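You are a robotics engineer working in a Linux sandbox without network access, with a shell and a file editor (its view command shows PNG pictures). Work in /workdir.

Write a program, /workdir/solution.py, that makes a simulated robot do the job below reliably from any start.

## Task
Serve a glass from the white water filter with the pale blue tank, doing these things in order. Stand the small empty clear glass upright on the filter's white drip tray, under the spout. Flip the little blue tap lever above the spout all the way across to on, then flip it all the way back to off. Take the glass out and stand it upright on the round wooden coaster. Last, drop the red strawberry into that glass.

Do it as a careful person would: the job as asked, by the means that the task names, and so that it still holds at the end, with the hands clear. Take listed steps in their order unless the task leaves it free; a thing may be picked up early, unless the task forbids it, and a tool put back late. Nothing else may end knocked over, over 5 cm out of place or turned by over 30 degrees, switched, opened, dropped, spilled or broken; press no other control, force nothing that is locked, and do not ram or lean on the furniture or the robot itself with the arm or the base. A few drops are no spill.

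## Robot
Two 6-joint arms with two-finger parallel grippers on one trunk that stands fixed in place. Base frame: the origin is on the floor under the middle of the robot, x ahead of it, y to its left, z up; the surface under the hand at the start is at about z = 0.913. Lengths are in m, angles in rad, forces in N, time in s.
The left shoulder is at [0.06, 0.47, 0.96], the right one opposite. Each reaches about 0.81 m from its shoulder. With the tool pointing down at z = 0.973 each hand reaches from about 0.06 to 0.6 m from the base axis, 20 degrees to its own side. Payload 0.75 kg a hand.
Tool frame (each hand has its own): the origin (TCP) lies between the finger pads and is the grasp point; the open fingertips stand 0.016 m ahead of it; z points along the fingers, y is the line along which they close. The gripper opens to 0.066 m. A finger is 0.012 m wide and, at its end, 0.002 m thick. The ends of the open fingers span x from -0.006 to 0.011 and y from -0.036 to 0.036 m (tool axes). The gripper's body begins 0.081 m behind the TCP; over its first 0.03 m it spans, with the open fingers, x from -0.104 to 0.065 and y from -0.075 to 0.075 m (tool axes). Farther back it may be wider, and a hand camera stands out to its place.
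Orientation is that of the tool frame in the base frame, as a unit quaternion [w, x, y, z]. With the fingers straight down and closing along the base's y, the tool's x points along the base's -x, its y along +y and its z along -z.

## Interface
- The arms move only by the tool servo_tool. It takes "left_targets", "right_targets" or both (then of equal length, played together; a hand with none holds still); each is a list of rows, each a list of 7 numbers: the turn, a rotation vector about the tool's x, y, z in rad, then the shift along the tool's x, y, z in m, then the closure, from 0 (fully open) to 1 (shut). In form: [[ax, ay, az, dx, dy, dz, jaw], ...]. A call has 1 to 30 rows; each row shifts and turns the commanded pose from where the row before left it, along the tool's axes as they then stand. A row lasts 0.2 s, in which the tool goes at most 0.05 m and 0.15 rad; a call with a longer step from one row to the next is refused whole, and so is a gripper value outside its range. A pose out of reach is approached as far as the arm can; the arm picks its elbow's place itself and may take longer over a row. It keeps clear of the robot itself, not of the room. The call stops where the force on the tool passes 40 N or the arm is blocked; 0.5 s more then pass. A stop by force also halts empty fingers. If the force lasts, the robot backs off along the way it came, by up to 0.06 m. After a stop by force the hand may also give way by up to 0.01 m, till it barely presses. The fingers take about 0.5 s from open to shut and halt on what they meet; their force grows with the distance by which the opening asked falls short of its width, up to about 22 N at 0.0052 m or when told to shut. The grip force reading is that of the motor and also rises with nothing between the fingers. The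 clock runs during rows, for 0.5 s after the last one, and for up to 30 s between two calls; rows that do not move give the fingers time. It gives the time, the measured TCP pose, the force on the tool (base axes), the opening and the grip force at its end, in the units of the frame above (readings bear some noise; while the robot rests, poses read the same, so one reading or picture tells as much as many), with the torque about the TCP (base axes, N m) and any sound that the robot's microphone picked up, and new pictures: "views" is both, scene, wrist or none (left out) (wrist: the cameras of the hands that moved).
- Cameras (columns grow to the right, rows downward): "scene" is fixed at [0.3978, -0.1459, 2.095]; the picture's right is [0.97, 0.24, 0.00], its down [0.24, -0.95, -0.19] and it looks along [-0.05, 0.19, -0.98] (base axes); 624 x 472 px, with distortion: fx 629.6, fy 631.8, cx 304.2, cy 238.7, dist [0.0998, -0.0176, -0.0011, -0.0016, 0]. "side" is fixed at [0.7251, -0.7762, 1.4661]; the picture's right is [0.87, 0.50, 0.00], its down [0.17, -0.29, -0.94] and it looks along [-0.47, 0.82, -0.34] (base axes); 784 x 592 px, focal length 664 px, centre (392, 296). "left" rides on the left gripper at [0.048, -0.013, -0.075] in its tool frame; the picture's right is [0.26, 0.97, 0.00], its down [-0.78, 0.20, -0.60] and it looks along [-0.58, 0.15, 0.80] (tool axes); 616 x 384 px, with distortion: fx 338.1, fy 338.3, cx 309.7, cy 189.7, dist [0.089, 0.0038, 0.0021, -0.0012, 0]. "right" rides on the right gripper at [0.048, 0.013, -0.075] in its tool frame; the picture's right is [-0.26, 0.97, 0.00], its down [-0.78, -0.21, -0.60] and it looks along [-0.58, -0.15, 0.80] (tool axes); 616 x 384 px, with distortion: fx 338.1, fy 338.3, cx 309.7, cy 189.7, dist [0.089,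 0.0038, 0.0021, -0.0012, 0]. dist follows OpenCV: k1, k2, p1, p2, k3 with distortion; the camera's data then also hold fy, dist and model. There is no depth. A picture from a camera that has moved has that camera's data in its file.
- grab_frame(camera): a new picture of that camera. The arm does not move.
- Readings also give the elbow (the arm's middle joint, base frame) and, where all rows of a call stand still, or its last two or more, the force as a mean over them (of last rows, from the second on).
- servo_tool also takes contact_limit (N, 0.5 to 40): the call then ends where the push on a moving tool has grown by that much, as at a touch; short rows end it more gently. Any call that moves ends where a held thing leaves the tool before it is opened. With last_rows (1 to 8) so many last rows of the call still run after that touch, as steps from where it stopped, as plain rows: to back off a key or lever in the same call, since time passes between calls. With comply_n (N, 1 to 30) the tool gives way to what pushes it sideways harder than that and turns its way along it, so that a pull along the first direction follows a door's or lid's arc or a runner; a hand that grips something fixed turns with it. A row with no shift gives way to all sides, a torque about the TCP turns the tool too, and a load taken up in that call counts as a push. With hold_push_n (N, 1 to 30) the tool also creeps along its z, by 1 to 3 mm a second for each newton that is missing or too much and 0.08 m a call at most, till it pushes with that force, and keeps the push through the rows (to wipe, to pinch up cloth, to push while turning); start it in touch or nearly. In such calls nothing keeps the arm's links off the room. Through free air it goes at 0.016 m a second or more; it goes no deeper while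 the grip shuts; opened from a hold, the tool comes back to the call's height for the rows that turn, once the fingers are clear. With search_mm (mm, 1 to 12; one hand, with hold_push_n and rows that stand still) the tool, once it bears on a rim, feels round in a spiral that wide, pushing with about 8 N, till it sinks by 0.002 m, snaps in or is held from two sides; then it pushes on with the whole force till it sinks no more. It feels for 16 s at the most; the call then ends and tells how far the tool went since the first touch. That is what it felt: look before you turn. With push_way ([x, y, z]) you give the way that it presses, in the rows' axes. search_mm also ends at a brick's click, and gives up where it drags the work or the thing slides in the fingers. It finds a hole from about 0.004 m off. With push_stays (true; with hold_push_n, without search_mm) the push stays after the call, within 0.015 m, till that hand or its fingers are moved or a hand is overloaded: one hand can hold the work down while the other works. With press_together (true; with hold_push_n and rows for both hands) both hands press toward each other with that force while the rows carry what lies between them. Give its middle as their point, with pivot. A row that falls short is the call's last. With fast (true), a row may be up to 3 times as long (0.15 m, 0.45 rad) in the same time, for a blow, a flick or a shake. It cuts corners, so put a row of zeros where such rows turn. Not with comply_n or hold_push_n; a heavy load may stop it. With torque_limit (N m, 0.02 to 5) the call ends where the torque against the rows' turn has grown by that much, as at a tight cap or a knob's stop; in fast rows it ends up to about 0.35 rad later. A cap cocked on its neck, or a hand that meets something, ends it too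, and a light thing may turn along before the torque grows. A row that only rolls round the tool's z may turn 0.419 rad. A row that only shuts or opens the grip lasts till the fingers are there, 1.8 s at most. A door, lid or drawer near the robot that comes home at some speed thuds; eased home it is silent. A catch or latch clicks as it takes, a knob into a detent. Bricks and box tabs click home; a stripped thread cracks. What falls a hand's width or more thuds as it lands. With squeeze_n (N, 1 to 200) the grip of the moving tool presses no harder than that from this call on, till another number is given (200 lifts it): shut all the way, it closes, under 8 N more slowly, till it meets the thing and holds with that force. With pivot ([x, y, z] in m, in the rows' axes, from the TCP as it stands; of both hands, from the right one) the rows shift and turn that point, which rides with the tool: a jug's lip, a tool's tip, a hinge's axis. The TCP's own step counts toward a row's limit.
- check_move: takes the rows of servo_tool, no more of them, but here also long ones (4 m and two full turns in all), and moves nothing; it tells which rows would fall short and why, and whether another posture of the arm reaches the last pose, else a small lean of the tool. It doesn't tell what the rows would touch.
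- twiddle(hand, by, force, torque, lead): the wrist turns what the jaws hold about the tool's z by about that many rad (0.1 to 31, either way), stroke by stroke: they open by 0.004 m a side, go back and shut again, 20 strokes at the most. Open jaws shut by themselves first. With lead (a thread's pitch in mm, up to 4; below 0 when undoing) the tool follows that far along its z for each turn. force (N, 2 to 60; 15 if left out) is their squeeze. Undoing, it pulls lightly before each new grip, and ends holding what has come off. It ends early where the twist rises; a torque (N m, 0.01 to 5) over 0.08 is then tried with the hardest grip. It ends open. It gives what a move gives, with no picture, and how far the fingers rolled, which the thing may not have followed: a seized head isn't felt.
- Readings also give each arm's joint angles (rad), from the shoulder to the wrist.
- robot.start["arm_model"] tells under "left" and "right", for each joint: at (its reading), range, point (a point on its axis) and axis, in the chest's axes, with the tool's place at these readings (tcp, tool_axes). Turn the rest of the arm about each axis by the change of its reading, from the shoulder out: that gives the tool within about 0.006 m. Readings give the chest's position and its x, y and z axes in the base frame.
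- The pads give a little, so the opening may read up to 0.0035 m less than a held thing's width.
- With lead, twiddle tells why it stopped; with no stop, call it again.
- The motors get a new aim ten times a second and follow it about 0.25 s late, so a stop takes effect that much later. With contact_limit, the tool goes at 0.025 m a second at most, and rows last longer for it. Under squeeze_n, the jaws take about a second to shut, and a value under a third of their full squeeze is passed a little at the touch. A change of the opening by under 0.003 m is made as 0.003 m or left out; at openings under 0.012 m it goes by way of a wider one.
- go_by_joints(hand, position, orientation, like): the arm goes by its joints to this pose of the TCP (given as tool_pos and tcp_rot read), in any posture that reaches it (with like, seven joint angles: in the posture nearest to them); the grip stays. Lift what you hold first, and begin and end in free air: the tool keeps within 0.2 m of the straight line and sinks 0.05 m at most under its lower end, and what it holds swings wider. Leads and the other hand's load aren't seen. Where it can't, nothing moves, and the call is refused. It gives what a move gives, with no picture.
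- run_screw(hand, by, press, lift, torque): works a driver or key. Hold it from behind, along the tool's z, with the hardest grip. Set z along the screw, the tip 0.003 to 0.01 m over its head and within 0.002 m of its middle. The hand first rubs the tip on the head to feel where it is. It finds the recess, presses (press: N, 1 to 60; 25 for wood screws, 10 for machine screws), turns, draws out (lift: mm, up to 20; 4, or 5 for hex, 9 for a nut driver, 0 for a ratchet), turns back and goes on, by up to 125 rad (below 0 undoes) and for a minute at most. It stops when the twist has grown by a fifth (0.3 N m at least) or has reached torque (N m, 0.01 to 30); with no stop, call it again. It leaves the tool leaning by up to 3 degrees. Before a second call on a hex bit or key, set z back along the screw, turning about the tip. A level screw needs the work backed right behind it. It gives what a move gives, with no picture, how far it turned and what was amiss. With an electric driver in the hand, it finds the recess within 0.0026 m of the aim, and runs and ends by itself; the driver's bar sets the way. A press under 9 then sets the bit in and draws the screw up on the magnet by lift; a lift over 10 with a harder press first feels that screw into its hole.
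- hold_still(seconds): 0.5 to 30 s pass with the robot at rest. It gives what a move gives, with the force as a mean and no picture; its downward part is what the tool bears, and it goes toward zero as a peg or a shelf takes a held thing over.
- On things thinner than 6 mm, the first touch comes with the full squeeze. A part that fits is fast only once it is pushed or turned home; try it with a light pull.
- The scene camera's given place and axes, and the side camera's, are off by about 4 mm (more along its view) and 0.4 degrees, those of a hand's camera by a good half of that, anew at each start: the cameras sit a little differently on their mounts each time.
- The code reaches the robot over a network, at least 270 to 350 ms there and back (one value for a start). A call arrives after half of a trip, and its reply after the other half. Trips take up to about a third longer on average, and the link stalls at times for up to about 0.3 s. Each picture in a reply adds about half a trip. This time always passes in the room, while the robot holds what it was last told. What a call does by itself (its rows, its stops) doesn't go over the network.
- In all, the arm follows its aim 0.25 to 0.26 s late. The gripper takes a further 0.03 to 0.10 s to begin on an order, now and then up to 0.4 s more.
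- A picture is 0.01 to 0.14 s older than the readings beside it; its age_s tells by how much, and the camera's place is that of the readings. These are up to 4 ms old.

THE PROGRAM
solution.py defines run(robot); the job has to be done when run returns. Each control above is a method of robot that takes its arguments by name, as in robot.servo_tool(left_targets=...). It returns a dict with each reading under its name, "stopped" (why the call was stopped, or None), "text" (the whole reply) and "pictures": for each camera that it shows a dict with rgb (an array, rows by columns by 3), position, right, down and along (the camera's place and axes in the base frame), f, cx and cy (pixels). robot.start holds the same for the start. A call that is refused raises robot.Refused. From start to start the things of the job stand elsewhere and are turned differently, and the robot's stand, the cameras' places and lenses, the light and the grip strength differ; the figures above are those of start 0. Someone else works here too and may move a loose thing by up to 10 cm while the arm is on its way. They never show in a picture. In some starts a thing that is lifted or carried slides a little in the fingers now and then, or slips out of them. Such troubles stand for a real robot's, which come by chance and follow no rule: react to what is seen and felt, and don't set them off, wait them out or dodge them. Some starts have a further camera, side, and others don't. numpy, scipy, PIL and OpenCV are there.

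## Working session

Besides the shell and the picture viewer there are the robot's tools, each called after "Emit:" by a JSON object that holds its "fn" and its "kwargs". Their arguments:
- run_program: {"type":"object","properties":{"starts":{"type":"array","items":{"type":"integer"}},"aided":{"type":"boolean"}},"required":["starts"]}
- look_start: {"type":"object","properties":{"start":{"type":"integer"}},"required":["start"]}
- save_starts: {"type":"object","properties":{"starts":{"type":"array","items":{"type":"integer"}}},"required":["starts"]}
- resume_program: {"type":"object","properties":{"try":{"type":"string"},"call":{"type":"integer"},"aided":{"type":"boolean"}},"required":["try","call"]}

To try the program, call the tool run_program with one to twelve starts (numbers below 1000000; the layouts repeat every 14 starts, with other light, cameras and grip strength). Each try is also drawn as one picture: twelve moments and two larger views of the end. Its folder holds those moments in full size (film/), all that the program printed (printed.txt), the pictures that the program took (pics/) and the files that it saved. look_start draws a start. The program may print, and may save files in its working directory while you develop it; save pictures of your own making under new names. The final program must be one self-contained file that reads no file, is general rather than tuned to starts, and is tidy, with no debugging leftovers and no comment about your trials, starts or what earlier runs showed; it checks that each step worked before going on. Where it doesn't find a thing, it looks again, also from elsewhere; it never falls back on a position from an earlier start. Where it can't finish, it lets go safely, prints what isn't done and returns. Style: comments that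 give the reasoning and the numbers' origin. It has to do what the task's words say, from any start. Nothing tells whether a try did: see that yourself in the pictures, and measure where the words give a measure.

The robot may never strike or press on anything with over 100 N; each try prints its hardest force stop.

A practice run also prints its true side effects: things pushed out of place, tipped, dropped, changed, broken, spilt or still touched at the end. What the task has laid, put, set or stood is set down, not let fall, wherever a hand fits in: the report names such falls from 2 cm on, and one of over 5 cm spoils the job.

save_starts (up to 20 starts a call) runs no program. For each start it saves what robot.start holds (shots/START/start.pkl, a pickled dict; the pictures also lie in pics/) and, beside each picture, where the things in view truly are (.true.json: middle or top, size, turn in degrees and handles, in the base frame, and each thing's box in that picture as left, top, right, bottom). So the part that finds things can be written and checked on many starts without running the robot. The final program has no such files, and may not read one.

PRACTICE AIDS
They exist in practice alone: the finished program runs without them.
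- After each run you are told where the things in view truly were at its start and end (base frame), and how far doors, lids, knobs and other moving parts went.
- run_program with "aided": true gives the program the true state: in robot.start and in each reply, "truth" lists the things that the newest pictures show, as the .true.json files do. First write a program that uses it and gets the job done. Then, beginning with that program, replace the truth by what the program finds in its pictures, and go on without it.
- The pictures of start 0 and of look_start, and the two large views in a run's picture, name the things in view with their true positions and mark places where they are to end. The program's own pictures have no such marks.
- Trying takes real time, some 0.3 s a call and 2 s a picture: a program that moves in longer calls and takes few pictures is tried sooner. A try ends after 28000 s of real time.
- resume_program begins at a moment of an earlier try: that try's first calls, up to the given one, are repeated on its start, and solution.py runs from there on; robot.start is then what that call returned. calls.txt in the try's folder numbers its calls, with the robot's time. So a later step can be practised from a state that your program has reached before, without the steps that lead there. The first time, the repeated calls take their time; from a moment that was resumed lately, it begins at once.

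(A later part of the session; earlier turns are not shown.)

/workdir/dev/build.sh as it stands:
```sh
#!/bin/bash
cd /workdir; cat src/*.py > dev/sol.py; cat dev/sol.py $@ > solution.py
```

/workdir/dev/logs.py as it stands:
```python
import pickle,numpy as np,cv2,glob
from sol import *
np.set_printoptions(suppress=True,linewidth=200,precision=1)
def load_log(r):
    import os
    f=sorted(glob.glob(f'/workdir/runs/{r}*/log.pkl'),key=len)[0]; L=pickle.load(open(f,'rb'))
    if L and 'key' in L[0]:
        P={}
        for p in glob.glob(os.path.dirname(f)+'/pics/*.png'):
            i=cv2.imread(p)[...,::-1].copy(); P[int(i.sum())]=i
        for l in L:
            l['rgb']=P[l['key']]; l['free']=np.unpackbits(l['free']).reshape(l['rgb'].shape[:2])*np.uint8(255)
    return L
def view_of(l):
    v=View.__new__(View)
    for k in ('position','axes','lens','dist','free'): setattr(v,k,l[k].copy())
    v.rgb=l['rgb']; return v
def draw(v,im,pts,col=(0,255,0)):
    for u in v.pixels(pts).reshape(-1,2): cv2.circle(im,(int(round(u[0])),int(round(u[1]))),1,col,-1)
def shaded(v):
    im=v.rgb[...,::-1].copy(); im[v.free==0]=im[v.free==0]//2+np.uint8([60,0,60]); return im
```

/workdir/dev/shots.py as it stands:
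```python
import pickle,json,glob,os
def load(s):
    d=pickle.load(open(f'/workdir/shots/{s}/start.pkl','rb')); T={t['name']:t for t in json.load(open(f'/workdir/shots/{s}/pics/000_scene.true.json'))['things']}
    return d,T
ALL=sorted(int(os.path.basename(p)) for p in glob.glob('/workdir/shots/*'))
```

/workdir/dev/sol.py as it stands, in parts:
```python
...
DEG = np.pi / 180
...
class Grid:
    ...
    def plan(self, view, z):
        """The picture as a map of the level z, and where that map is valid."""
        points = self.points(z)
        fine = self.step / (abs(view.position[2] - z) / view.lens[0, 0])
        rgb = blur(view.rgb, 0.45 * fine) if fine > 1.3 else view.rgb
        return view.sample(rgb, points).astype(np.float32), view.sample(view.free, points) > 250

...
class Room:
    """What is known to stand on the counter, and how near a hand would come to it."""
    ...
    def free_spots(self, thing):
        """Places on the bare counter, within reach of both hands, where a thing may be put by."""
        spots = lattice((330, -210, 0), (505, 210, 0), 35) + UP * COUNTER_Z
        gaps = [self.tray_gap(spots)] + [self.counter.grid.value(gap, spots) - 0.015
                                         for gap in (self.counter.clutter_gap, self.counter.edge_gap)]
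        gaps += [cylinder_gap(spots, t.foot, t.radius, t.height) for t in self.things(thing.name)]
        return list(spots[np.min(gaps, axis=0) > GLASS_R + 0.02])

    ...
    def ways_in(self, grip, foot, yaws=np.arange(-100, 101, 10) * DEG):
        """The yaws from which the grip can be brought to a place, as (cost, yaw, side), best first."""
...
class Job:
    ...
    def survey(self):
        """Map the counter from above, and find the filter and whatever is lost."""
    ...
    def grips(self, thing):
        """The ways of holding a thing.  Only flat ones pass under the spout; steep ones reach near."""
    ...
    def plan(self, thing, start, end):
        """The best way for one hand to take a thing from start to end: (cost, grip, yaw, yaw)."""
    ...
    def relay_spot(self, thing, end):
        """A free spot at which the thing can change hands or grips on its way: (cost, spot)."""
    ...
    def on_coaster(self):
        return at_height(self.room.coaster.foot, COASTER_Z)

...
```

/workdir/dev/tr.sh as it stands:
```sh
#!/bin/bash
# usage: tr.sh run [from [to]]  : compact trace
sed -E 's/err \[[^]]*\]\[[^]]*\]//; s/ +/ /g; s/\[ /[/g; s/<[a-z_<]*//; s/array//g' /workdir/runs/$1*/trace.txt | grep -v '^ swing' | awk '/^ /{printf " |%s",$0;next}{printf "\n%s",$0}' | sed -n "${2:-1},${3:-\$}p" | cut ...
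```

```bash
cd /workdir && cat src/b_view.py src/c_find.py src/d_counter.py
```

```text
# ---------------------------------------------------------------------------------- pictures

class View:
    """A picture with its camera; the columns of `axes` are right, down and along."""

    def __init__(self, picture):
        self.rgb = np.ascontiguousarray(picture["rgb"])
        self.position = np.array(picture["position"], float)
        u, _, v = np.linalg.svd(np.array([picture[k] for k in ("right", "down", "along")]).T)
        self.axes = u @ v
        self.lens = np.array([[picture["f"], 0, picture["cx"]],
                              [0, picture.get("fy", picture["f"]), picture["cy"]], [0, 0, 1.0]])
        self.dist = np.array(picture.get("dist", np.zeros(5)), float)
        self.free = np.full(self.rgb.shape[:2], 255, np.uint8)  # 0 where the robot hides the room

    def pixels(self, points):
        local = (np.asarray(points) - self.position) @ self.axes
        depth = np.maximum(local[..., 2], 1e-4)
        x, y = np.clip(local[..., 0] / depth, -3, 3), np.clip(local[..., 1] / depth, -3, 3)
        r2 = x * x + y * y
        k1, k2, p1, p2 = self.dist[:4]
        inside = np.minimum(r2, 1.6)  # the polynomial only holds up to the picture's corners
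        gain = 1 + k1 * inside + k2 * inside ** 2
        u = x * gain + 2 * p1 * x * y + p2 * (r2 + 2 * x * x)
        v = y * gain + p1 * (r2 + 2 * y * y) + 2 * p2 * x * y
        return np.stack([u, v], -1) * np.diag(self.lens)[:2] + self.lens[:2, 2]

    def rays(self, pixels):
        flat = cv2.undistortPoints(np.array(pixels, float).reshape(-1, 1, 2), self.lens, self.dist)
        return np.c_[flat[:, 0], np.ones(len(flat))] @ self.axes.T

    def on_level(self, pixels, z):
        """Where the rays through these pixels meet the level z."""
        rays = self.rays(pixels)
        return self.position + rays * (z - self.position[2]) / rays[:, 2:]

    def sample(self, image, points):
        """Values of `image` at a two-dimensional array of points in the room; 0 outside it."""
        uv = self.pixels(points).astype(np.float32)
        return cv2.remap(image, uv[..., 0], uv[..., 1], cv2.INTER_LINEAR)

    def pixel_size(self, point):
        return float(np.linalg.norm(point - self.position) / self.lens[0, 0])

    def hide(self, points, margin=0):
        """Mark the outline of these points in the room, widened by `margin` pixels, as hidden."""
        outline = cv2.convexHull(np.round(self.pixels(points)).astype(np.int32))
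        cv2.fillConvexPoly(self.free, outline, 0)
        if margin:
            cv2.polylines(self.free, [outline], True, 0, 2 * margin)


class Grid:
    """A level raster over the counter; rows run along y and columns along x."""

    def __init__(self, low, high, step):
        self.low, self.step = np.array(low[:2], float), step
        self.x, self.y = np.meshgrid(np.arange(low[0], high[0], step),
                                     np.arange(low[1], high[1], step))

    @classmethod
    def around(cls, point, reach, step):
        return cls(np.array(point[:2]) - reach, np.array(point[:2]) + reach, step)

    def points(self, z):
        return np.dstack([self.x, self.y, np.full_like(self.x, z)])

    def plan(self, view, z):
        """The picture as a map of the level z, and where that map is valid."""
        points = self.points(z)
        fine = self.step / (abs(view.position[2] - z) / view.lens[0, 0])
        rgb = blur(view.rgb, 0.45 * fine) if fine > 1.3 else view.rgb
        return view.sample(rgb, points).astype(np.float32), view.sample(view.free, points) > 250

    def distance(self, point):
        return np.hypot(self.x - point[0], self.y - point[1])

    def value(self, image, points):
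        cell = np.round((points[..., :2] - self.low) / self.step).astype(int)
        return image[np.clip(cell[..., 1], 0, image.shape[0] - 1),
                     np.clip(cell[..., 0], 0, image.shape[1] - 1)]

    def peaks(self, score, z, count, spacing):
        """The best places of a score map, best first, as (score, point)."""
        score, found = score.copy(), []
        for _ in range(count):
            cell = np.unravel_index(score.argmax(), score.shape)
            point = np.array([self.x[cell], self.y[cell], z])
            found.append((float(score[cell]), point))
            score[self.distance(point) < spacing] = -np.inf
        return found

    def disc_mean(self, image, inner, outer):
        """The mean of `image` over a ring about each cell."""
        n = int(outer / self.step) + 1
        r = np.hypot(*np.mgrid[-n:n + 1, -n:n + 1]) * self.step
        kernel = ((r >= inner) & (r <= outer)).astype(np.float32)
        return cv2.filter2D(image.astype(np.float32), -1, kernel / kernel.sum())


def blur(image, sigma):
    return cv2.GaussianBlur(image, (0, 0), sigma)


def ramp(value, low, high):
    """0 at `low`, 1 at `high` and straight between."""
    return np.clip((value - low) / (high - low), 0, 1)


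def work_grid(step):
    """All of the counter that the hands can reach, with room for the outline of a thing."""
    return Grid((0.20, -0.66), (0.80, 0.66), step)


# ---------------------------------------------------------------------------------- finding things
# The colour tests use ratios of the channels, which hold up under a change of brightness.

def channels(rgb):
    """Red, green and blue.  One that is burnt out stands for more light than it can show."""
    values = np.moveaxis(np.asarray(rgb, np.float32), -1, 0)
    return (values + 4) * (1 + 0.2 * ramp(values, 243, 252))


def redness(rgb):
    r, g, b = channels(rgb)
    return ramp(r / np.maximum(g, b), 1.5, 2.1) * ramp(g / b, 2.0, 1.5)  # orange has g >> b


def pinkness(rgb):
    """Red as it shows through water, which lays a grey veil over it."""
    r, g, b = channels(rgb)
    return ramp(r / np.maximum(g, b), 1.18, 1.35) * ramp((g - b) / np.maximum(r - g, 1), 0.6, 0.35)


def blue_tint(rgb):
    """About 0 for white and 0.4 for the lever; dark colours, whose hue is noisy, count for less."""
    r, _, b = channels(rgb)
    return (b - r) / (b + r + 60)


def woodiness(rgb):
    r, g, b = channels(rgb)
    return (ramp(r / b, 1.2, 1.4) * ramp(r / b, 3.4, 2.7) * ramp(r / g, 0.96, 1.0)
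            * ramp(r / g, 1.75, 1.55) * ramp(r, 70, 110))


def whiteness(rgb):
    low, high = rgb.min(-1) + 4.0, rgb.max(-1) + 4.0
    top = np.percentile(low, 98.5)
    return (ramp(low / top, 0.55, 0.75) * ramp(low / high, 0.68, 0.8)).astype(np.float32)


class Filter:
    """Where the water filter stands."""

    def __init__(self, x, y, yaw):
        self.origin, self.yaw, self.axes = np.array([x, y, 0.0]), yaw, rot_z(yaw)

    def to_room(self, points):
        return np.asarray(points) @ self.axes.T + self.origin

    def to_own(self, points):
        return (np.asarray(points) - self.origin) @ self.axes

    def corners(self, part):
        return self.to_room(box_corners(*FILTER_BOXES[part]))

    def lever(self, state):
        return self.to_room(box_corners(*LEVER_BOX) @ rot_y(LEVER_LEANS[state]).T + LEVER_PIVOT)


def tray_contrast(view, white, place, gap):
    """How much whiter it is just inside than just outside the tray's three free edges."""
    t = np.linspace(0.06, 0.94, 16)[:, None]
    near = [np.array([TRAY_FRONT, side * TRAY_HALF, 0]) for side in (-1, 1)]
    edges = [(near[0], near[1], (-1, 0, 0)), (near[0], near[0] + (0.12, 0, 0), (0, -1, 0)),
             (near[1], near[1] + (0.12, 0, 0), (0, 1, 0))]
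    eye, points = place.to_own(view.position), []
    for a, b, out in edges:
        # A wall that faces the camera is white too, down to where it curves into its shadow.
        line = a + t * (b - a) + UP * (COUNTER_Z + 0.005 if (eye - a) @ out > 0 else TRAY_Z)
        points.append([line - gap * np.array(out), line + gap * np.array(out)])
    inside, outside = view.sample(white, place.to_room(np.concatenate(points, 1)))
    return float(np.mean(inside - outside))


def find_filter(view):
    """The white tray with a blue lever and the tank where they belong, or None."""
    white, blue = whiteness(view.rgb), blur(ramp(blue_tint(view.rgb), 0.06, 0.18), 0.7)
    grid = work_grid(0.004)
    level = view.sample(white, grid.points(TRAY_Z))
    y, x = np.mgrid[-36:37, -36:37] * grid.step
    guesses = []
    for yaw in np.arange(-90, 91, 6) * DEG:
        along, across = x * np.cos(yaw) + y * np.sin(yaw), abs(y * np.cos(yaw) - x * np.sin(yaw))
        out = np.maximum(TRAY_FRONT - along, across - TRAY_HALF)
        inside, border = (out < 0) & (along < 0.05), (out > 0.004) & (out < 0.02) & (along < 0.05)
        score = cv2.filter2D(level, -1, np.float32(inside / inside.sum() - border / border.sum()))
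        guesses += [(s, p[0], p[1], yaw) for s, p in grid.peaks(score, 0, 2, 0.1)]
    lever = LEVER_PIVOT + np.mgrid[-0.008:0.014:0.002, -0.008:0.009:0.002, 0.012:0.013].T[0]
    best, best_score = None, 0.6
    for _, *pose in sorted(guesses, reverse=True)[:8]:
        for gap, size in ((0.006, 3.0), (0.003, 1.0)):
            soft = blur(white, 0.6 * gap / view.pixel_size(at_height(pose, TRAY_Z)))
            simplex = np.vstack([pose, pose + np.diag([0.002, 0.002, DEG]) * size])
            pose = minimize(lambda p: -tray_contrast(view, soft, Filter(*p), gap), pose,
                            method="Nelder-Mead",
                            options={"initial_simplex": simplex, "xatol": 2e-4, "fatol": 1e-3}).x
        place = Filter(*pose)
        score = tray_contrast(view, white, place, 0.005)
        score *= 0.5 + 0.5 * ramp(view.sample(blue, place.to_room(lever)).max(), 0.05, 0.3)
        if score > best_score:
            best, best_score = place, score
    return best


def find_outline(view, colour, outline, near, reach, step, count=1, shown=0.4):
    """Places within `reach` of `near` where a patch of this colour has the shape of a convex thing.

    `outline` holds points round the thing as it would stand at `near`.  Only a band of 7 mm on
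    either side of its edge counts, so something may stand on the thing, and the share `shown` of
    it has to be in view for a full score.  Gives (agreement from 0 to 1, place), best first."""
    z = outline[:, 2].mean()
    shape = view.on_level(view.pixels(outline), z)[:, :2] - near[:2]
    if not abs(shape).max() < 0.2:  # no thing is that big: it lies beside or behind the camera
        return [(0.0, near)]
    band = 0.007 / step
    half = int(abs(shape).max() / step + band) + 2
    filled = np.zeros((2 * half + 1,) * 2, np.uint8)
    cv2.fillConvexPoly(filled, cv2.convexHull(np.int32((shape / step + half) * 16)), 1, shift=4)
    depth = distance_to(filled == 0, 1) - distance_to(filled > 0, 1)
    inside = np.float32(ramp(depth, 0, 2) * (depth <= band + 1))  # filling adds half a cell
    around = np.float32(ramp(depth, 2, 0) * (depth >= -band))
    grid = Grid.around(near, reach + half * step, step)
    rgb, valid = grid.plan(view, z)
    patch = np.float32(colour(rgb) * valid)
    seen = np.maximum(cv2.filter2D(np.float32(valid), -1, inside), shown * inside.sum())
    score = cv2.filter2D(patch, -1, inside) / (seen + cv2.filter2D(patch, -1, around))
    return grid.peaks(score * (grid.distance(near) <= reach), near[2], count, half * step)


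def roundness(view, middle, radius):
    """From 0 to 1: how even in colour a disc is, and how much of its edge shows."""
    radii = np.array([0.25 * radius, 0.5 * radius, radius - 0.004, radius + 0.004])
    tones = view.sample(np.log(np.float32(view.rgb) + 10), middle + radii[:, None, None] * ring(36))
    off = np.linalg.norm(tones - np.median(tones[:3], axis=(0, 1)), axis=2)
    return ramp(off[:3].mean(), 0.7, 0.35) * (0.4 + 0.6 * np.mean(off[3] - off[2] > 0.25))


def ring_scores(view, grid, z, radius=GLASS_R - GLASS_WALL / 2):
    """For each cell, how much of a thin dark or glinting ring of this radius lies round it."""
    rgb, valid = grid.plan(view, z)
    grey = np.log(rgb.mean(2) + 10)
    size = view.pixel_size(np.array([grid.x.mean(), grid.y.mean(), z]))
    gap = max(GLASS_WALL, 1.3 * size) / grid.step
    grey = blur(grey, max(0.5, 0.0005 / grid.step))
    valid = np.float32(valid)

    def shifted(image, offset):
        return cv2.warpAffine(image, np.float32([[1, 0, -offset[0]], [0, 1, -offset[1]]]),
                              image.shape[::-1])

    total, seen = np.zeros_like(grey), np.zeros_like(grey)
    for angle in np.arange(24) * np.pi / 24:
        way = heading(angle)[:2]
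        one, other = shifted(grey, gap * way), shifted(grey, -gap * way)
        line = np.tanh(np.maximum(np.minimum(one, other) - grey, 0) / 0.06)
        line += 0.5 * np.tanh(np.maximum(grey - np.maximum(one, other) - 0.2, 0) / 0.1)
        clear = np.float32(shifted(valid, gap * way) * shifted(valid, -gap * way) > 0.99)
        for side in (-1, 1):
            offset = side * way * radius / grid.step
            total += shifted(line * clear, offset)
            seen += shifted(clear, offset)
    return total / np.maximum(seen, 36)  # a ring has to show three quarters to count in full


def fit_rim(view, middle, offsets=lattice((-4, -4, -4), (4, 4, 4), 0.8)):
    """The rim's middle from its inner and outer edge, if it lies at one of `offsets` from `middle`.

    Gives (share of the edges that show, middle).  The rim mirrors the room and is dark in some
    stretches and bright in others, so edges count either way round."""
    spokes = ring(60)
    grey = np.log(np.float32(view.rgb).mean(2) + 10)
    size = view.pixel_size(middle)
    for offsets, gap in ((offsets, 0.0005), (lattice((-1.2, -1.2, -1.5), (1.2, 1.2, 1.5), 0.3), 0.0003)):
        gap = max(gap, size)
        radii = np.add.outer([GLASS_R, GLASS_R - GLASS_WALL], [gap, -gap]).ravel()
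        places = middle + offsets
        points = places[:, None] + (radii[:, None, None] * spokes).reshape(-1, 3)
        tones, free = np.moveaxis(view.sample(
            np.dstack([blur(grey, max(0.6 * gap / size, 1.0)), np.float32(view.free)]), points
        ).reshape(len(places), 2, 2, len(spokes), 2), -1, 0)
        clear = (free > 250).all((1, 2))
        edges = np.sqrt(np.tanh(abs(tones[:, :, 0] - tones[:, :, 1]) / 0.15).prod(1))
        score = (edges * clear).sum(1) / np.maximum(clear.sum(1), len(spokes) / 2)
        middle = places[score.argmax()]
    return float(score.max()), middle


def flanks(view, foot):
    """From 0 to 1: how much edges in the picture run along the two sides of a glass on `foot`."""
    grey = blur(np.log(np.float32(view.rgb).mean(2) + 10), 1.0)
    slope = np.dstack([cv2.Sobel(grey, -1, 1, 0), cv2.Sobel(grey, -1, 0, 1)]) / 8
    slope *= (view.free > 250)[..., None]
    bearing = np.arctan2(*(foot - view.position)[1::-1])
    grazing = np.pi / 2 + np.arcsin(GLASS_R / max(apart(foot, view.position), GLASS_R))
    scores = []
    for out in (heading(bearing - grazing), heading(bearing + grazing)):
        line = foot + np.linspace(out * GLASS_BASE_R + UP * 0.008, out * GLASS_R + UP * (GLASS_H - 0.012), 20)
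        way = np.diff(view.pixels(line[[0, -1]]), axis=0)[0]
        way /= np.linalg.norm(way) + 1e-9
        found = view.sample(slope, line - out * np.linspace(-0.001, 0.003, 5)[:, None, None])
        along, across = (found @ way) ** 2, (found @ (way[1], -way[0])) ** 2
        scores.append(((across - along) / (across + along + 0.012 ** 2)).mean(1).max())
    return float(np.mean(np.maximum(scores, 0)))


# ---------------------------------------------------------------------------------- the counter

def pattern(rgb, valid):
    """The counter's pattern without the light on it: local contrasts of brightness and hue."""
    r, g, b = np.moveaxis(np.log(rgb + 12), -1, 0)
    weight = np.float32(valid)
    tones = np.dstack([(r + g + b) / 3, r - b, 1.5 * g - 0.75 * (r + b)]) * weight[..., None]
    mean = blur(tones, 9) / (blur(weight, 9)[..., None] + 1e-4)
    return np.clip(tones - mean, -0.4, 0.4) * weight[..., None]


def open_up(mask, cells):
    kernel = cv2.getStructuringElement(cv2.MORPH_ELLIPSE, (cells, cells))
    return cv2.morphologyEx(np.uint8(mask), cv2.MORPH_OPEN, kernel) > 0


def distance_to(mask, step):
    return cv2.distanceTransform(np.uint8(~mask), cv2.DIST_L2, 5) * step


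class Counter:
    """The overhead picture as a map: the pattern to steer by, and where other things stand."""

    def __init__(self, view, outlines):
        """`outlines` are point sets round the things that are known and handled by name."""
        self.grid = grid = Grid((0.14, -0.72), (0.90, 0.72), 0.002)
        rgb, in_picture = grid.plan(view, COUNTER_Z)
        for outline in outlines:
            view.hide(outline, 2)
        self.valid = grid.plan(view, COUNTER_Z)[1]
        self.pattern = pattern(rgb, self.valid)

        # Whatever differs much from the counter's colour round about is something else.
        smooth = np.uint8(blur(rgb, 1.5))
        usual = smooth.copy()
        middle = self.valid & (abs(grid.x - 0.45) < 0.15) & (abs(grid.y) < 0.3)
        usual[~self.valid | (abs(grid.x - 0.47) > 0.2)] = np.median(smooth[middle], axis=0)
        tones = np.log(smooth + 10.0) - np.log(cv2.medianBlur(usual, 121) + 10.0)
        foreign = open_up(self.valid & ((np.ptp(tones, axis=2) > 0.35) | (tones.mean(2) > 0.35)), 4)

        # Patches that reach back to the robot are the floor beyond the counter's edge.  The others
        # are filled in, for jugs and cups show as rings.  What is under 56 mm across is a coloured
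        # tile, a stain or too low to matter.
        floor, clutter = np.zeros((2, *foreign.shape), np.uint8)
        for outline in cv2.findContours(np.uint8(foreign), cv2.RETR_EXTERNAL,
                                        cv2.CHAIN_APPROX_SIMPLE)[0]:
            if grid.low[0] + outline[..., 0].min() * grid.step < 0.23:
                cv2.fillPoly(floor, [outline], 1)
            elif cv2.contourArea(outline) * grid.step ** 2 < 0.02:
                cv2.fillConvexPoly(clutter, cv2.convexHull(outline), 1)
            else:
                cv2.fillPoly(clutter, [outline], 1)
        # Anything may stand beyond the picture's frame, and a sliver at the frame is a part of it.
        unseen = view.sample(np.ones_like(view.free), grid.points(COUNTER_Z)) == 0
        self.clutter_gap = distance_to(open_up((clutter > 0) | unseen, 28), grid.step)
        self.edge_gap = distance_to((floor > 0) | ~in_picture, grid.step)

    def matches(self, view, slack, half):
        """Pairs of points (as the view places a patch, as the map has it), within `slack` cells."""
        height = view.position[2] - COUNTER_Z
        reach = max(2.2 * height, 0.3)  # farther out the counter is seen too much from the side
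        grid, margin = self.grid, half + slack
        low = np.maximum(np.round((view.position[:2] - reach - grid.low) / grid.step), 0).astype(int)
        size = int(2 * reach / grid.step)
        cells = np.s_[low[1]:low[1] + size, low[0]:low[0] + size]
        known, known_valid = self.pattern[cells], self.valid[cells]
        if min(known_valid.shape) <= 2 * margin:
            return np.zeros((0, 4))
        part = Grid(grid.low + low * grid.step, grid.low, grid.step)
        part.x, part.y = grid.x[cells], grid.y[cells]
        rgb, valid = part.plan(view, COUNTER_Z)
        valid &= (part.distance(view.position) < reach)
        seen = pattern(rgb, valid)
        cover = cv2.blur(np.float32(valid & known_valid), (2 * half + 1,) * 2)
        stride = int(np.clip(np.sqrt(np.count_nonzero(cover > 0.75) / 150), 4, 14))
        pairs = []
        for i in range(margin, valid.shape[0] - margin, stride):
            for j in range(margin, valid.shape[1] - margin, stride):
                if cover[i, j] < 0.75:
                    continue
                fit = cv2.matchTemplate(
                    known[i - margin:i + margin + 1, j - margin:j + margin + 1],
                    seen[i - half:i + half + 1, j - half:j + half + 1], cv2.TM_CCOEFF_NORMED)
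                a, b = np.unravel_index(fit.argmax(), fit.shape)
                if fit[a, b] > 0.4 and 0 < a < 2 * slack and 0 < b < 2 * slack:
                    shift = np.array([b + vertex(*fit[a, b - 1:b + 2]),
                                      a + vertex(*fit[a - 1:a + 2, b])]) - slack
                    here = np.array([part.x[i, j], part.y[i, j]])
                    pairs.append([*here, *(here + shift * grid.step)])
        return np.array(pairs).reshape(-1, 4)


def vertex(before, peak, after):
    """Where the parabola through three values has its top, counted from the middle one."""
    return 0.5 * (before - after) / (before - 2 * peak + after - 1e-9)
```

```bash
cd /workdir && cat > dev/x3.py <<'E'

import random
def _pass(self, hand, start, end):
    count = random.choice([2, 3])
    backs = [np.array([0, -15 * DEG * k, 0, 0, 0, 0]) for k in range(count + 1)]
    corners = [start + back for back in backs] + [end + back for back in reversed(backs)]
    print('count', count)
    return [q for a, b in zip(corners, corners[1:]) for q in np.linspace(a, b, int(abs(b - a).max() / 1.1) + 2)[1:]]
Room.passage = _pass
E
dev/build.sh dev/trace.py dev/x3.py
```

```text
(no output)
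```

Emit:
{"fn": "run_program", "kwargs": {"starts": [160,161], "aided": true}}

```text
start 160: the program ran to its end; ended at 152 s after 82 calls; force stops 0; side effects: none; picture: runs/039_start160/film.png
truly, at the start (base frame, m): juice glass middle [0.465, -0.135, 0.956], turned 67.0 degrees; water filter stand top [0.5, 0.1, 0.929], turned -90.0 degrees; water filter tap middle [0.524, 0.1, 1.094], turned to -0.0 degrees (shut 0.0, open 38.0); coaster middle [0.349, -0.299, 0.916], turned -11.0 degrees; strawberry middle [0.389, -0.009, 0.93], turned 115.0 degrees; lemon half middle [0.4, -0.65, 0.931], turned -90.0 degrees; batter jug middle [0.59, 0.394, 0.973], turned -120.0 degrees; orange half middle [0.4, -0.75, 0.931], turned -90.0 degrees; water pitcher middle [0.614, -0.337, 0.998], turned -110.0 degrees; grounds cup middle [0.62, -0.5, 0.938], turned -90.0 degrees; teaspoon middle [0.608, -0.62, 0.918], turned -82.0 degrees
truly, at the end (base frame, m): juice glass middle [0.5, 0.1, 0.972], turned 105.0 degrees; water filter stand top [0.5, 0.1, 0.929], turned -90.0 degrees; water filter tap middle [0.523, 0.1, 1.094], turned to 0.2 degrees (shut 0.0, open 38.0); coaster middle [0.349, -0.299, 0.916], turned -11.0 degrees; strawberry middle [0.389, -0.009, 0.93], turned 115.0 degrees; lemon half middle [0.4, -0.65, 0.931], turned -90.0 degrees; batter jug middle [0.59, 0.394, 0.973], turned -120.0 degrees; orange half middle [0.4, -0.75, 0.931], turned -90.0 degrees; water pitcher middle [0.614, -0.337, 0.998], turned -110.0 degrees; grounds cup middle [0.62, -0.5, 0.938], turned -90.0 degrees; teaspoon middle [0.608, -0.62, 0.918], turned -82.0 degrees
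truly, parts that move: water filter tap turns from 0 (shut) to 38 (open) degrees: -0 at the start, -0 to 37.9 on the way, 0.2 at the end; waffle iron switch turns from 0 (shut) to 38 (open) degrees: 0 at the start, 0 to 0 on the way, 0 at the end; waffle iron lid turns from 0 (shut) to 100 (open) degrees: -0 at the start, -0 to -0 on the way, -0 at the end
count 2
Trying to stand the glass on the tray: the glass has moved.
count 3
count 2
count 2
Trying to stand the glass on the coaster: no hand gets the glass to its place.
Trying to stand the glass on the coaster: no hand gets the glass to its place.
Trying to stand the glass on the coaster: no hand gets the glass to its place.
Trying to stand the glass on the coaster: no hand gets the glass to its place.
Trying to stand the glass on the coaster: no hand gets the glass to its place.
Trying to stand the glass on the coaster: no hand gets the glass to its place.
Trying to stand the glass on the coaster: no hand gets the glass to its place.
Trying to stand the glass on the coaster: no hand gets the glass to its place.
count 2
Not done: stand the glass on the coaster; drop the strawberry into the glass.

start 161: the program ran to its end; ended at 248 s after 131 calls; force stops 0; side effects: none; picture: runs/039_start161/film.png
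truly, at the start (base frame, m): juice glass middle [0.583, 0.149, 0.956], turned 49.0 degrees; water filter stand top [0.5, 0.3, 0.929], turned -90.0 degrees; water filter tap middle [0.524, 0.3, 1.094], turned to -0.0 degrees (shut 0.0, open 38.0); coaster middle [0.385, -0.112, 0.916], turned 146.0 degrees; strawberry middle [0.357, 0.132, 0.93], turned 130.0 degrees; lemon half middle [0.4, -0.45, 0.931], turned -90.0 degrees; orange half middle [0.4, -0.55, 0.931], turned -90.0 degrees; orange half middle [0.4, -0.65, 0.931], turned -90.0 degrees; filter tank middle [0.633, 0.3, 1.158], turned -90.0 degrees; batter jug middle [0.59, 0.594, 0.973], turned -120.0 degrees; mug middle [0.579, -0.643, 0.961], turned -130.0 degrees; water filter middle [0.57, 0.3, 0.998], turned -90.0 degrees; teaspoon middle [0.608, -0.42, 0.918], turned -82.0 degrees; coffee bean jar middle [0.67, -0.51, 0.973], turned -90.0 degrees; grounds cup middle [0.62, -0.3, 0.938], turned -90.0 degrees; waffle iron switch middle [0.684, 0.489, 0.935], turned to 0.0 degrees (shut 0.0, open 38.0)
truly, at the end (base frame, m): juice glass middle [0.386, -0.112, 0.962], turned -7.0 degrees; water filter stand top [0.5, 0.3, 0.929], turned -90.0 degrees; water filter tap middle [0.524, 0.3, 1.094], turned to 0.4 degrees (shut 0.0, open 38.0); coaster middle [0.385, -0.112, 0.916], turned 146.0 degrees; strawberry middle [0.381, -0.107, 0.945], turned 133.0 degrees; lemon half middle [0.4, -0.45, 0.931], turned -90.0 degrees; orange half middle [0.4, -0.55, 0.931], turned -90.0 degrees; orange half middle [0.4, -0.65, 0.931], turned -90.0 degrees; filter tank middle [0.633, 0.3, 1.158], turned -90.0 degrees; batter jug middle [0.59, 0.594, 0.973], turned -120.0 degrees; mug middle [0.579, -0.643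, 0.961], turned -130.0 degrees; water filter middle [0.57, 0.3, 0.998], turned -90.0 degrees; teaspoon middle [0.608, -0.42, 0.918], turned -82.0 degrees; coffee bean jar middle [0.67, -0.51, 0.973], turned -90.0 degrees; grounds cup middle [0.62, -0.3, 0.938], turned -90.0 degrees
truly, parts that move: water filter tap turns from 0 (shut) to 38 (open) degrees: -0 at the start, -0 to 37.9 on the way, 0.4 at the end; waffle iron switch turns from 0 (shut) to 38 (open) degrees: 0 at the start, 0 to 0 on the way, 0 at the end; citrus press lever turns from -75 (shut) to 0 (open) degrees: -75 at the start, -75 to -75 on the way, -75 at the end; soda maker head slides from 0 (shut) to 83 (open) mm: 0 at the start, 0 to 0 on the way, 0 at the end; waffle iron lid turns from 0 (shut) to 100 (open) degrees: -0 at the start, -0 to -0 on the way, -0 at the end
count 2
count 2
count 3
count 3
count 3
count 3
Done.
```

```bash
cd /workdir; W=220 dev/tr.sh 039_start160; grep -E 'SURVEY|PICK|CARRY' runs/038_start146/trace.txt
```

```text
SURVEY [509.1 104.7 0. ] 0.0 [('glass', ([470., -132., 913.])), ('coaster', ([356., -296., 913.])), ('strawberry', ([394., -4., 913.]))]
PICK glass right 35 -20 [470. -132. 913.]
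#0 come_near r t14 p [397 -109 1068] F9 w66.0/0  | glass [1.7 0.4] [(0.74, 2), (0.3, 21)]
#1 close_in r t17 p [410 -109 1047] miss [-0.9 -0.1 -2.1] 0.6 F21 w66.0/0  | glass [9.2 56.2] [(0.72, 57), (0.35, 116)]
TROUBLE the glass has moved
PICK glass left 35 -40 [480.9 -75.4 913. ]
#2 come_near l t45 p [424 -8 1067] F13 w66.0/0  | glass [2.9 24. ] [(0.74, 24), (0.42, 125)]
#3 close_in l t48 p [435 -8 1048] miss [0.8 1.3 -1.1] 0.4 F7 w66.0/0  | glass [0.2 0.2] [(0.69, 0), (0.33, 103)]
#4 close_in l t50 p [448 -21 1027] miss [1. -0.1 -1.4] 0.3 F19 w66.0/0  | glass [0.6 0.1] [(0.7, 1), (0.27, 56)]
#5 close_in l t52 p [459 -30 1010] miss [-0.4 -0.1 -0.6] 0.3 F20 w66.0/0  | glass [-0.1 -0.3] [(0.71, 0), (0.32, 55)]
#6 close_in l t55 p [468 -38 997] miss [0. -0.2 -0.9] 0.3 F21 w66.0/0  | glass [0.1 0.1] [(0.67, 0), (0.22, 56)]
#7 close_in l t57 p [475 -44 986] miss [-0. -0.3 0.4] 0.4 F20 w66.0/0  | glass [0.1 0. ] [(0.65, 0), (0.14, 81)]
#8 close_in l t60 p [482 -49 975] miss [0.1 -0.3 -0.7] 0.2 F22 w66.0/0  | glass [-0.1 -0. ] [(0.63, 0), (0.27, 8)]
#9 pick l t62 p [482 -50 976] F18 w53.1/33  | hold 0.61 [2.4 0.1 -62.7] foot [484.4 -51.5 913.1]
CARRY [509.1 104.7 929. ] 10
#10 go_with_load l t64 p [483 -50 999] miss [0.4 0.1 -7.6] 0.7 F10 w53.1/33  | hold 0.65 [3.8 0.1 -63.3] foot [485.2 -52. 935.3] | tray False [509.1 104.7 0. ]
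#11 go_with_load l t67 p [465 -18 1001] miss [-1.4 0.3 -5.4] 0.9 F25 w53.1/32  | hold 0.66 [3.9 -0.4 -63.6] foot [467.3 -19.9 937.8] | tray False [509.1 104.7 0. ]
#12 go_with_load l t70 p [450 13 1005] miss [-0.5 0.6 -2.4] 0.6 F24 w53.1/32  | hold 0.71 [3.6 -0.5 -63. ] foot [453. 12.1 941.7] | tray False [509.1 104.7 0. ]
#13 go_with_load l t72 p [454 42 1006] miss [-1.4 -1.1 -0.8] 0.2 F20 w53.1/32  | hold 0.7 [2.8 -0.6 -63. ] foot [456.9 41.4 942.7] | tray False [509.1 104.7 0. ]
#14 go_with_load l t75 p [482 74 1005] miss [0.4 -0.1 -1.7] 0.5 F16 w53.1/33  | hold 0.82 [3.3 -0.6 -63.5] foot [484.9 73.9 941.2] | tray False [509.1 104.7 0. ]
#15 go_with_load l t77 p [504 104 1005] miss [-2.1 -0.8 -1.8] 0.6 F21 w53.1/32  | hold 0.37 0.42 [3.3 -0.6 -63.5] foot [506.3 103.6 941.6] | tray True [507.1 104.7 0. ]
#16 go_with_load l t80 p [504 105 997] miss [0. 0.3 -0.1] 0.5 F6 w53.1/33  | hold 0.45 0.43 [3. -0.9 -61.9] foot [506.4 104.5 935.5]
#17 go_with_load l t82 p [505 104 992] miss [0.6 -1.4 5.1] 0.6 F9 w53.1/33  | hold 0.71 [1.9 -0.4 -63.4] foot [507.2 103.7 928.6]
#18 set_down l t87 p [437 91 1072] miss [1.4 -0. -0.9] 0.7 F9 w66.0/0  | glass [0.5 0.9] [(0.88, 1), (0.38, 29)]
#19 come_near l t101 p [501 187 1181] F11 w66.0/0 -0.0 | lever off [0.9, 0.64, 0.49] [506.7 105.1 0. ] | glass [1. 0.4] [(0.8, 1), (0.35, 128)]
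#20 close_in l t105 p [514 153 1153] miss [-1. 1.8 3.8] 0.7 F9 w20.1/0 -0.0 | lever off [0.84, 0.71, 0.51] [506.3 105.1 0. ] | glass [-0.2 -0.3] [(0.63, 0), (0.4, 33)]
#21 close_in l t108 p [522 129 1124] miss [-0.3 0.2 -0.9] 0.4 F19 w20.1/0 -0.0 | lever off [0.93, 0.61, 0.52] [506.7 105.1 0. ]
#22 close_in l t110 p [528 115 1111] miss [0.2 0.2 0.1] 0.3 F19 w20.1/0 -0.0 | lever off [0.88, 0.59, 0.5] [506.7 105.1 0. ]
#23 close_in l t112 p [533 106 1099] miss [1.5 0.7 -0.9] 0.1 F20 w20.1/0 -0.0 | lever off [0.86, 0.63, 0.47] [507.1 104.7 0. ]
#24 flip_lever l t115 p [523 104 1103] miss [1.4 -0.6 2.7] 0.9 F20 w20.5/0 click 37.9 | lever on [0.42, 0.62, 0.88] [507.1 104.7 0. ]
#25 flip_lever l t120 p [532 106 1099] miss [-1.2 1.5 -0.8] 1.2 F24 w19.5/0 click 0.2 | lever off [0.86, 0.61, 0.4] [505.9 104.7 0. ]
#26 work_lever l t128 p [504 179 1181] miss [-0.3 0.9 0.3] 0.6 F2 w65.7/0 0.2 | lever off [0.91, 0.64, 0.48] [506.3 104.7 0. ]
TROUBLE no hand gets the glass to its place
TROUBLE no hand gets the glass to its place
TROUBLE no hand gets the glass to its place
TROUBLE no hand gets the glass to its place
TROUBLE no hand gets the glass to its place
TROUBLE no hand gets the glass to its place
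TROUBLE no hand gets the glass to its place
TROUBLE no hand gets the glass to its place
SURVEY [503.1 103.9   0. ] 0.1 [('glass', array([ 462.5, -132. ,  913. ])), ('coaster', array([ 350., -294.,  913.])), ('strawberry', array([390.,  -4., 913.]))]
PICK glass right 35 -20 [ 462.5 -132.   913. ]
CARRY [ 435. -105.  913.] -20
PICK glass left 30 -30 [ 434.8 -105.   913. ]
CARRY [503.1 103.9 929. ] 10
PICK glass left 30 10 [499.4 104.4 929. ]
CARRY [ 365. -105.  913.] -30
PICK glass right 35 -20 [ 364.4 -106.5  913. ]
CARRY [ 350. -294.  919.] -20
PICK strawberry right 50 10 [390.  -4. 913.]
CARRY [ 350.  -291.2 1001. ] 10
```

View /workdir/runs/039_start160/film.png

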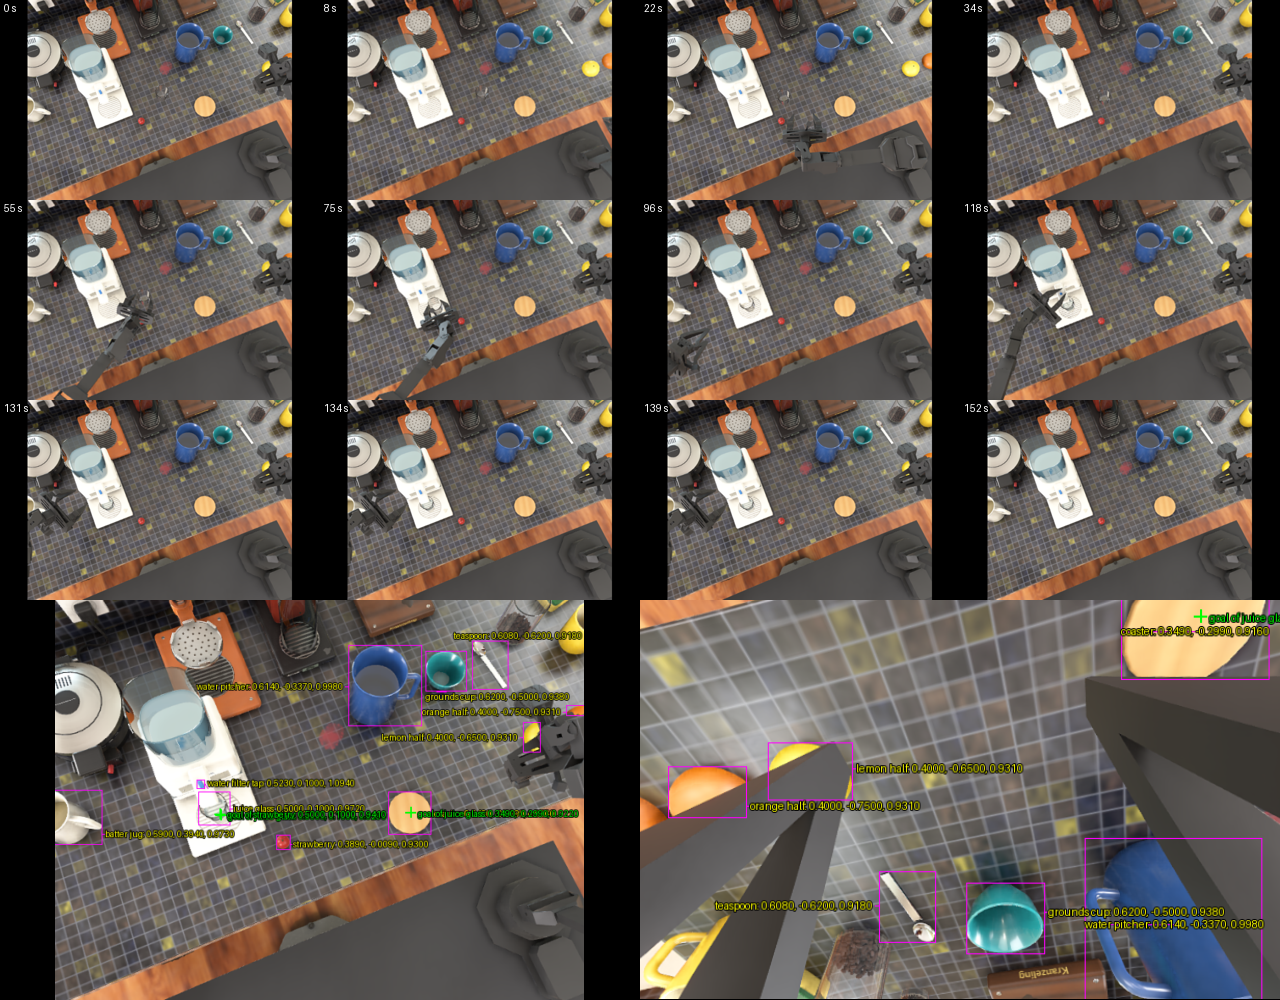

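```bash
cd /workdir && cat dev/t_plan.py; grep -E '^#(2[3-6]|1 |0 )' runs/039_start160/trace.txt; tail -30 runs/039_start160/calls.txt | cut -c1-200; ls runs/039_start160/pics | tail -14
```

```text
from logs import *
from shots import *
import sys,time
class R:
    Refused=ValueError
    def __init__(s,d): s.start=d
    def grab_frame(s,camera): return {'pictures':{camera:s.start['pictures'][camera]}}
def show(p): return f"{p[0]:.1f} {p[1].hand.side[0]} d{p[1].dip/DEG:.0f} {p[2]/DEG:.0f}>{p[3]/DEG:.0f}" if p[1] else 'none'
for s in map(int,sys.argv[1:]):
    d,T=load(s); j=Job(R(d)); t=time.time(); j.survey(); r=j.room; o=[f'{s} survey {time.time()-t:.1f}s glass off {apart(r.glass.foot,T["juice glass"]["centre"])*1e3:.0f}']
    if apart(r.glass.foot,T["juice glass"]["centre"])>.025: r.glass.foot=at_height(T["juice glass"]["centre"],COUNTER_Z)
    for thing,tg in ((r.glass,j.under_spout),(r.glass,j.on_coaster),(r.berry,j.over_glass)):
        p=j.plan(thing,thing.foot,tg()); x=show(p)
        if p[0]>5:
            t=time.time(); c,sp=j.relay_spot(thing,tg())
            x+=f' [relay {c:.1f} {time.time()-t:.1f}s'+(f' {sp[:2]*100} {show(j.plan(thing,thing.foot,sp))}; {show(j.plan(thing,sp,tg()))}]' if sp is not None else ']')
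        o.append(x); thing.foot=tg()
    print(' | '.join(o))
#0 come_near<pick<fetch<glass_to_tray r t14  p [ 397 -109 1068] err [-2.6 -1.   0.3][10.4 -6.1 -3. ]  F9 w66.0/0  
#1 close_in<pick<fetch<glass_to_tray r t17  p [ 410 -109 1047] err [-2.5 -0.9  0.7][10.7 -6.9 -2. ] miss [-0.9 -0.1 -2.1] 0.6 F21 w66.0/0  
#23 close_in<reach_lever<work_lever l t112  p [ 533  106 1099] err [-0.8  0.9  2.9][9.8 8.  5.4] miss [ 1.5  0.7 -0.9] 0.1 F20 w20.1/0  -0.0
#24 flip_lever<work_lever l t115  p [ 523  104 1103] err [-0.2  0.8  2.5][10.4  8.   3.7] miss [ 1.4 -0.6  2.7] 0.9 F20 w20.5/0 click 37.9
#25 flip_lever<work_lever l t120  p [ 532  106 1099] err [-1.1  0.8  3.3][9.  7.6 5.4] miss [-1.2  1.5 -0.8] 1.2 F24 w19.5/0 click 0.2
#26 work_lever l t128  p [ 504  179 1181] err [-0.9  0.9  3.1][9.  7.6 4.9] miss [-0.3  0.9  0.3] 0.6 F2 w65.7/0  0.2
53 97.9 s go_by_joints
54 99.2 s go_by_joints
55 100.6 s go_by_joints
56 101.0 s grab_frame
57 103.5 s servo_tool
58 105.2 s servo_tool
59 108.0 s servo_tool
60 110.0 s servo_tool
61 112.0 s servo_tool
62 114.6 s servo_tool
63 117.8 s hold_still
64 120.3 s servo_tool
65 122.8 s servo_tool
66 124.3 s servo_tool
67 126.0 s servo_tool
68 127.9 s servo_tool
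69 129.0 s grab_frame
70 130.7 s grab_frame
71 132.4 s grab_frame
72 134.1 s grab_frame
73 135.8 s grab_frame
74 137.5 s grab_frame
75 139.2 s grab_frame
76 140.9 s grab_frame
77 143.8 s go_by_joints
78 145.2 s go_by_joints
79 147.0 s go_by_joints
80 148.9 s go_by_joints
81 150.3 s go_by_joints
82 151.7 s go_by_joints
088_scene.json
088_scene.png
089_scene.json
089_scene.png
090_scene.json
090_scene.png
091_scene.json
091_scene.png
092_scene.json
092_scene.png
093_scene.json
093_scene.png
094_scene.json
094_scene.png
```

```bash
cd /workdir/dev && cat logs.py shots.py | head -60; cat > t_p160.py <<'E'
from logs import *
from shots import *
import sys,time
np.set_printoptions(suppress=True, precision=2, linewidth=200)
class R:
    Refused=ValueError
    def __init__(s,d): s.start=d
    def grab_frame(s,camera): return {'pictures':{camera:s.start['pictures'][camera]}}
d,T=load(160); j=Job(R(d)); j.survey(); r=j.room
r.filter.origin=np.array([.5063,.1047,0]); r.glass.foot=np.array([.5078,.1046,.929])
j.hands[0].error=np.r_[np.array([-.9,.9,3.1])*DEG,.009,.0076,.0049]
j.hands[1].error=np.r_[np.array([-2.5,-.9,.7])*DEG,.0107,-.0069,-.002]
t=r.glass
for g in j.grips(t):
    a=r.ways_in(g,t.foot); b=r.ways_in(g,j.on_coaster())
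    print(g.hand.side,round(g.dip/DEG),[(round(c,1),round(y/DEG),s) for c,y,s in a[:6]],'|',[(round(c,1),round(y/DEG),s) for c,y,s in b[:5]])
print(j.plan(t,t.foot,j.on_coaster()), j.relay_spot(t,j.on_coaster()))
for sp in r.free_spots(t): print(sp*1e3, round(j.plan(t,t.foot,sp)[0],1), round(j.plan(t,sp,j.on_coaster())[0],1))
E
python3 t_p160.py 2>&1 | sed 's/np.float64//g'
```

```text
import pickle,numpy as np,cv2,glob
from sol import *
np.set_printoptions(suppress=True,linewidth=200,precision=1)
def load_log(r):
    import os
    f=sorted(glob.glob(f'/workdir/runs/{r}*/log.pkl'),key=len)[0]; L=pickle.load(open(f,'rb'))
    if L and 'key' in L[0]:
        P={}
        for p in glob.glob(os.path.dirname(f)+'/pics/*.png'):
            i=cv2.imread(p)[...,::-1].copy(); P[int(i.sum())]=i
        for l in L:
            l['rgb']=P[l['key']]; l['free']=np.unpackbits(l['free']).reshape(l['rgb'].shape[:2])*np.uint8(255)
    return L
def view_of(l):
    v=View.__new__(View)
    for k in ('position','axes','lens','dist','free'): setattr(v,k,l[k].copy())
    v.rgb=l['rgb']; return v
def draw(v,im,pts,col=(0,255,0)):
    for u in v.pixels(pts).reshape(-1,2): cv2.circle(im,(int(round(u[0])),int(round(u[1]))),1,col,-1)
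def shaded(v):
    im=v.rgb[...,::-1].copy(); im[v.free==0]=im[v.free==0]//2+np.uint8([60,0,60]); return im
import pickle,json,glob,os
def load(s):
    d=pickle.load(open(f'/workdir/shots/{s}/start.pkl','rb')); T={t['name']:t for t in json.load(open(f'/workdir/shots/{s}/pics/000_scene.true.json'))['things']}
    return d,T
ALL=sorted(int(os.path.basename(p)) for p in glob.glob('/workdir/shots/*'))
left 25 [((0.0), -10, (1.0)), ((0.0), 0, (1.0)), ((0.0), 10, (1.0)), ((0.2), -20, (1.0)), ((0.5), -60, (-1.0)), ((0.6), -70, (-1.0))] | []
left 30 [((0.0), 10, (1.0)), ((0.1), 0, (1.0)), ((0.2), -10, (1.0)), ((0.3), 20, (1.0)), ((0.6), -60, (-1.0)), ((0.7), -20, (1.0))] | []
left 35 [((0.5), 10, (1.0)), ((0.7), 0, (1.0)), ((1.0), -60, (-1.0)), ((1.1), 20, (1.0)), ((1.2), -10, (1.0)), ((1.4), -70, (-1.0))] | []
left 45 [] | []
right 25 [((3.1), 70, (1.0)), ((8.1), 20, (-1.0))] | [((0.7), -40, (-1.0)), ((0.7), -30, (-1.0)), ((0.7), 90, (1.0)), ((0.7), 100, (1.0)), ((0.7), 80, (1.0))]
right 30 [((4.2), 60, (1.0)), ((5.0), 70, (1.0)), ((7.2), 30, (-1.0))] | [((0.0), -20, (-1.0)), ((0.0), 80, (1.0)), ((0.0), -30, (-1.0)), ((0.0), 90, (1.0)), ((0.1), 70, (1.0))]
right 35 [((6.3), 60, (1.0)), ((7.2), 40, (-1.0))] | [((0.0), -30, (-1.0)), ((0.0), -20, (-1.0)), ((0.0), 80, (1.0)), ((0.0), 90, (1.0)), ((0.0), 70, (1.0))]
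right 45 [] | [((0.0), -30, (-1.0)), ((0.0), -20, (-1.0)), ((0.0), -10, (-1.0)), ((0.0), 70, (1.0)), ((0.0), 80, (1.0))]
((6.076558791642734), <sol.Grip object at 0x7f10af1d4050>, (1.2217304763960306), (1.3962634015954636)) ((2.1306511231453884), array([ 0.33, -0.14,  0.91]))
[ 435. -210.  913.] 6.7 0.4
[ 470. -210.  913.] 6.6 0.4
[ 505. -210.  913.] 7.0 0.5
[ 330. -175.  913.] 2.7 0.4
[ 365. -175.  913.] 4.5 0.4
[ 400. -175.  913.] 6.9 0.4
[ 435. -175.  913.] 6.6 0.4
[ 470. -175.  913.] 6.6 0.5
[ 505. -175.  913.] 6.6 0.6
[ 330. -140.  913.] 1.7 0.5
[ 365. -140.  913.] 1.7 0.5
[ 400. -140.  913.] 2.4 0.5
[ 435. -140.  913.] 4.8 0.5
[ 470. -140.  913.] 6.5 0.6
[ 505. -140.  913.] 6.6 0.7
[ 365. -105.  913.] 1.6 0.6
[ 400. -105.  913.] 2.0 0.6
[ 435. -105.  913.] 1.6 0.6
[ 470. -105.  913.] 6.0 0.7
[ 505. -105.  913.] 6.4 0.7
[330. -70. 913.] 1.5 0.7
[470. -70. 913.] 2.5 0.8
[505. -70. 913.] 6.4 0.8
[330.  70. 913.] 0.9 1.1
[330. 105. 913.] 0.9 1.2
[365. 105. 913.] 0.8 1.3
[330. 140. 913.] 0.9 1.6
[365. 140. 913.] 0.9 1.8
[330. 175. 913.] 1.0 2.4
[365. 175. 913.] 0.9 3.5
[330. 210. 913.] 1.1 6.8
[365. 210. 913.] 0.9 10.1
```

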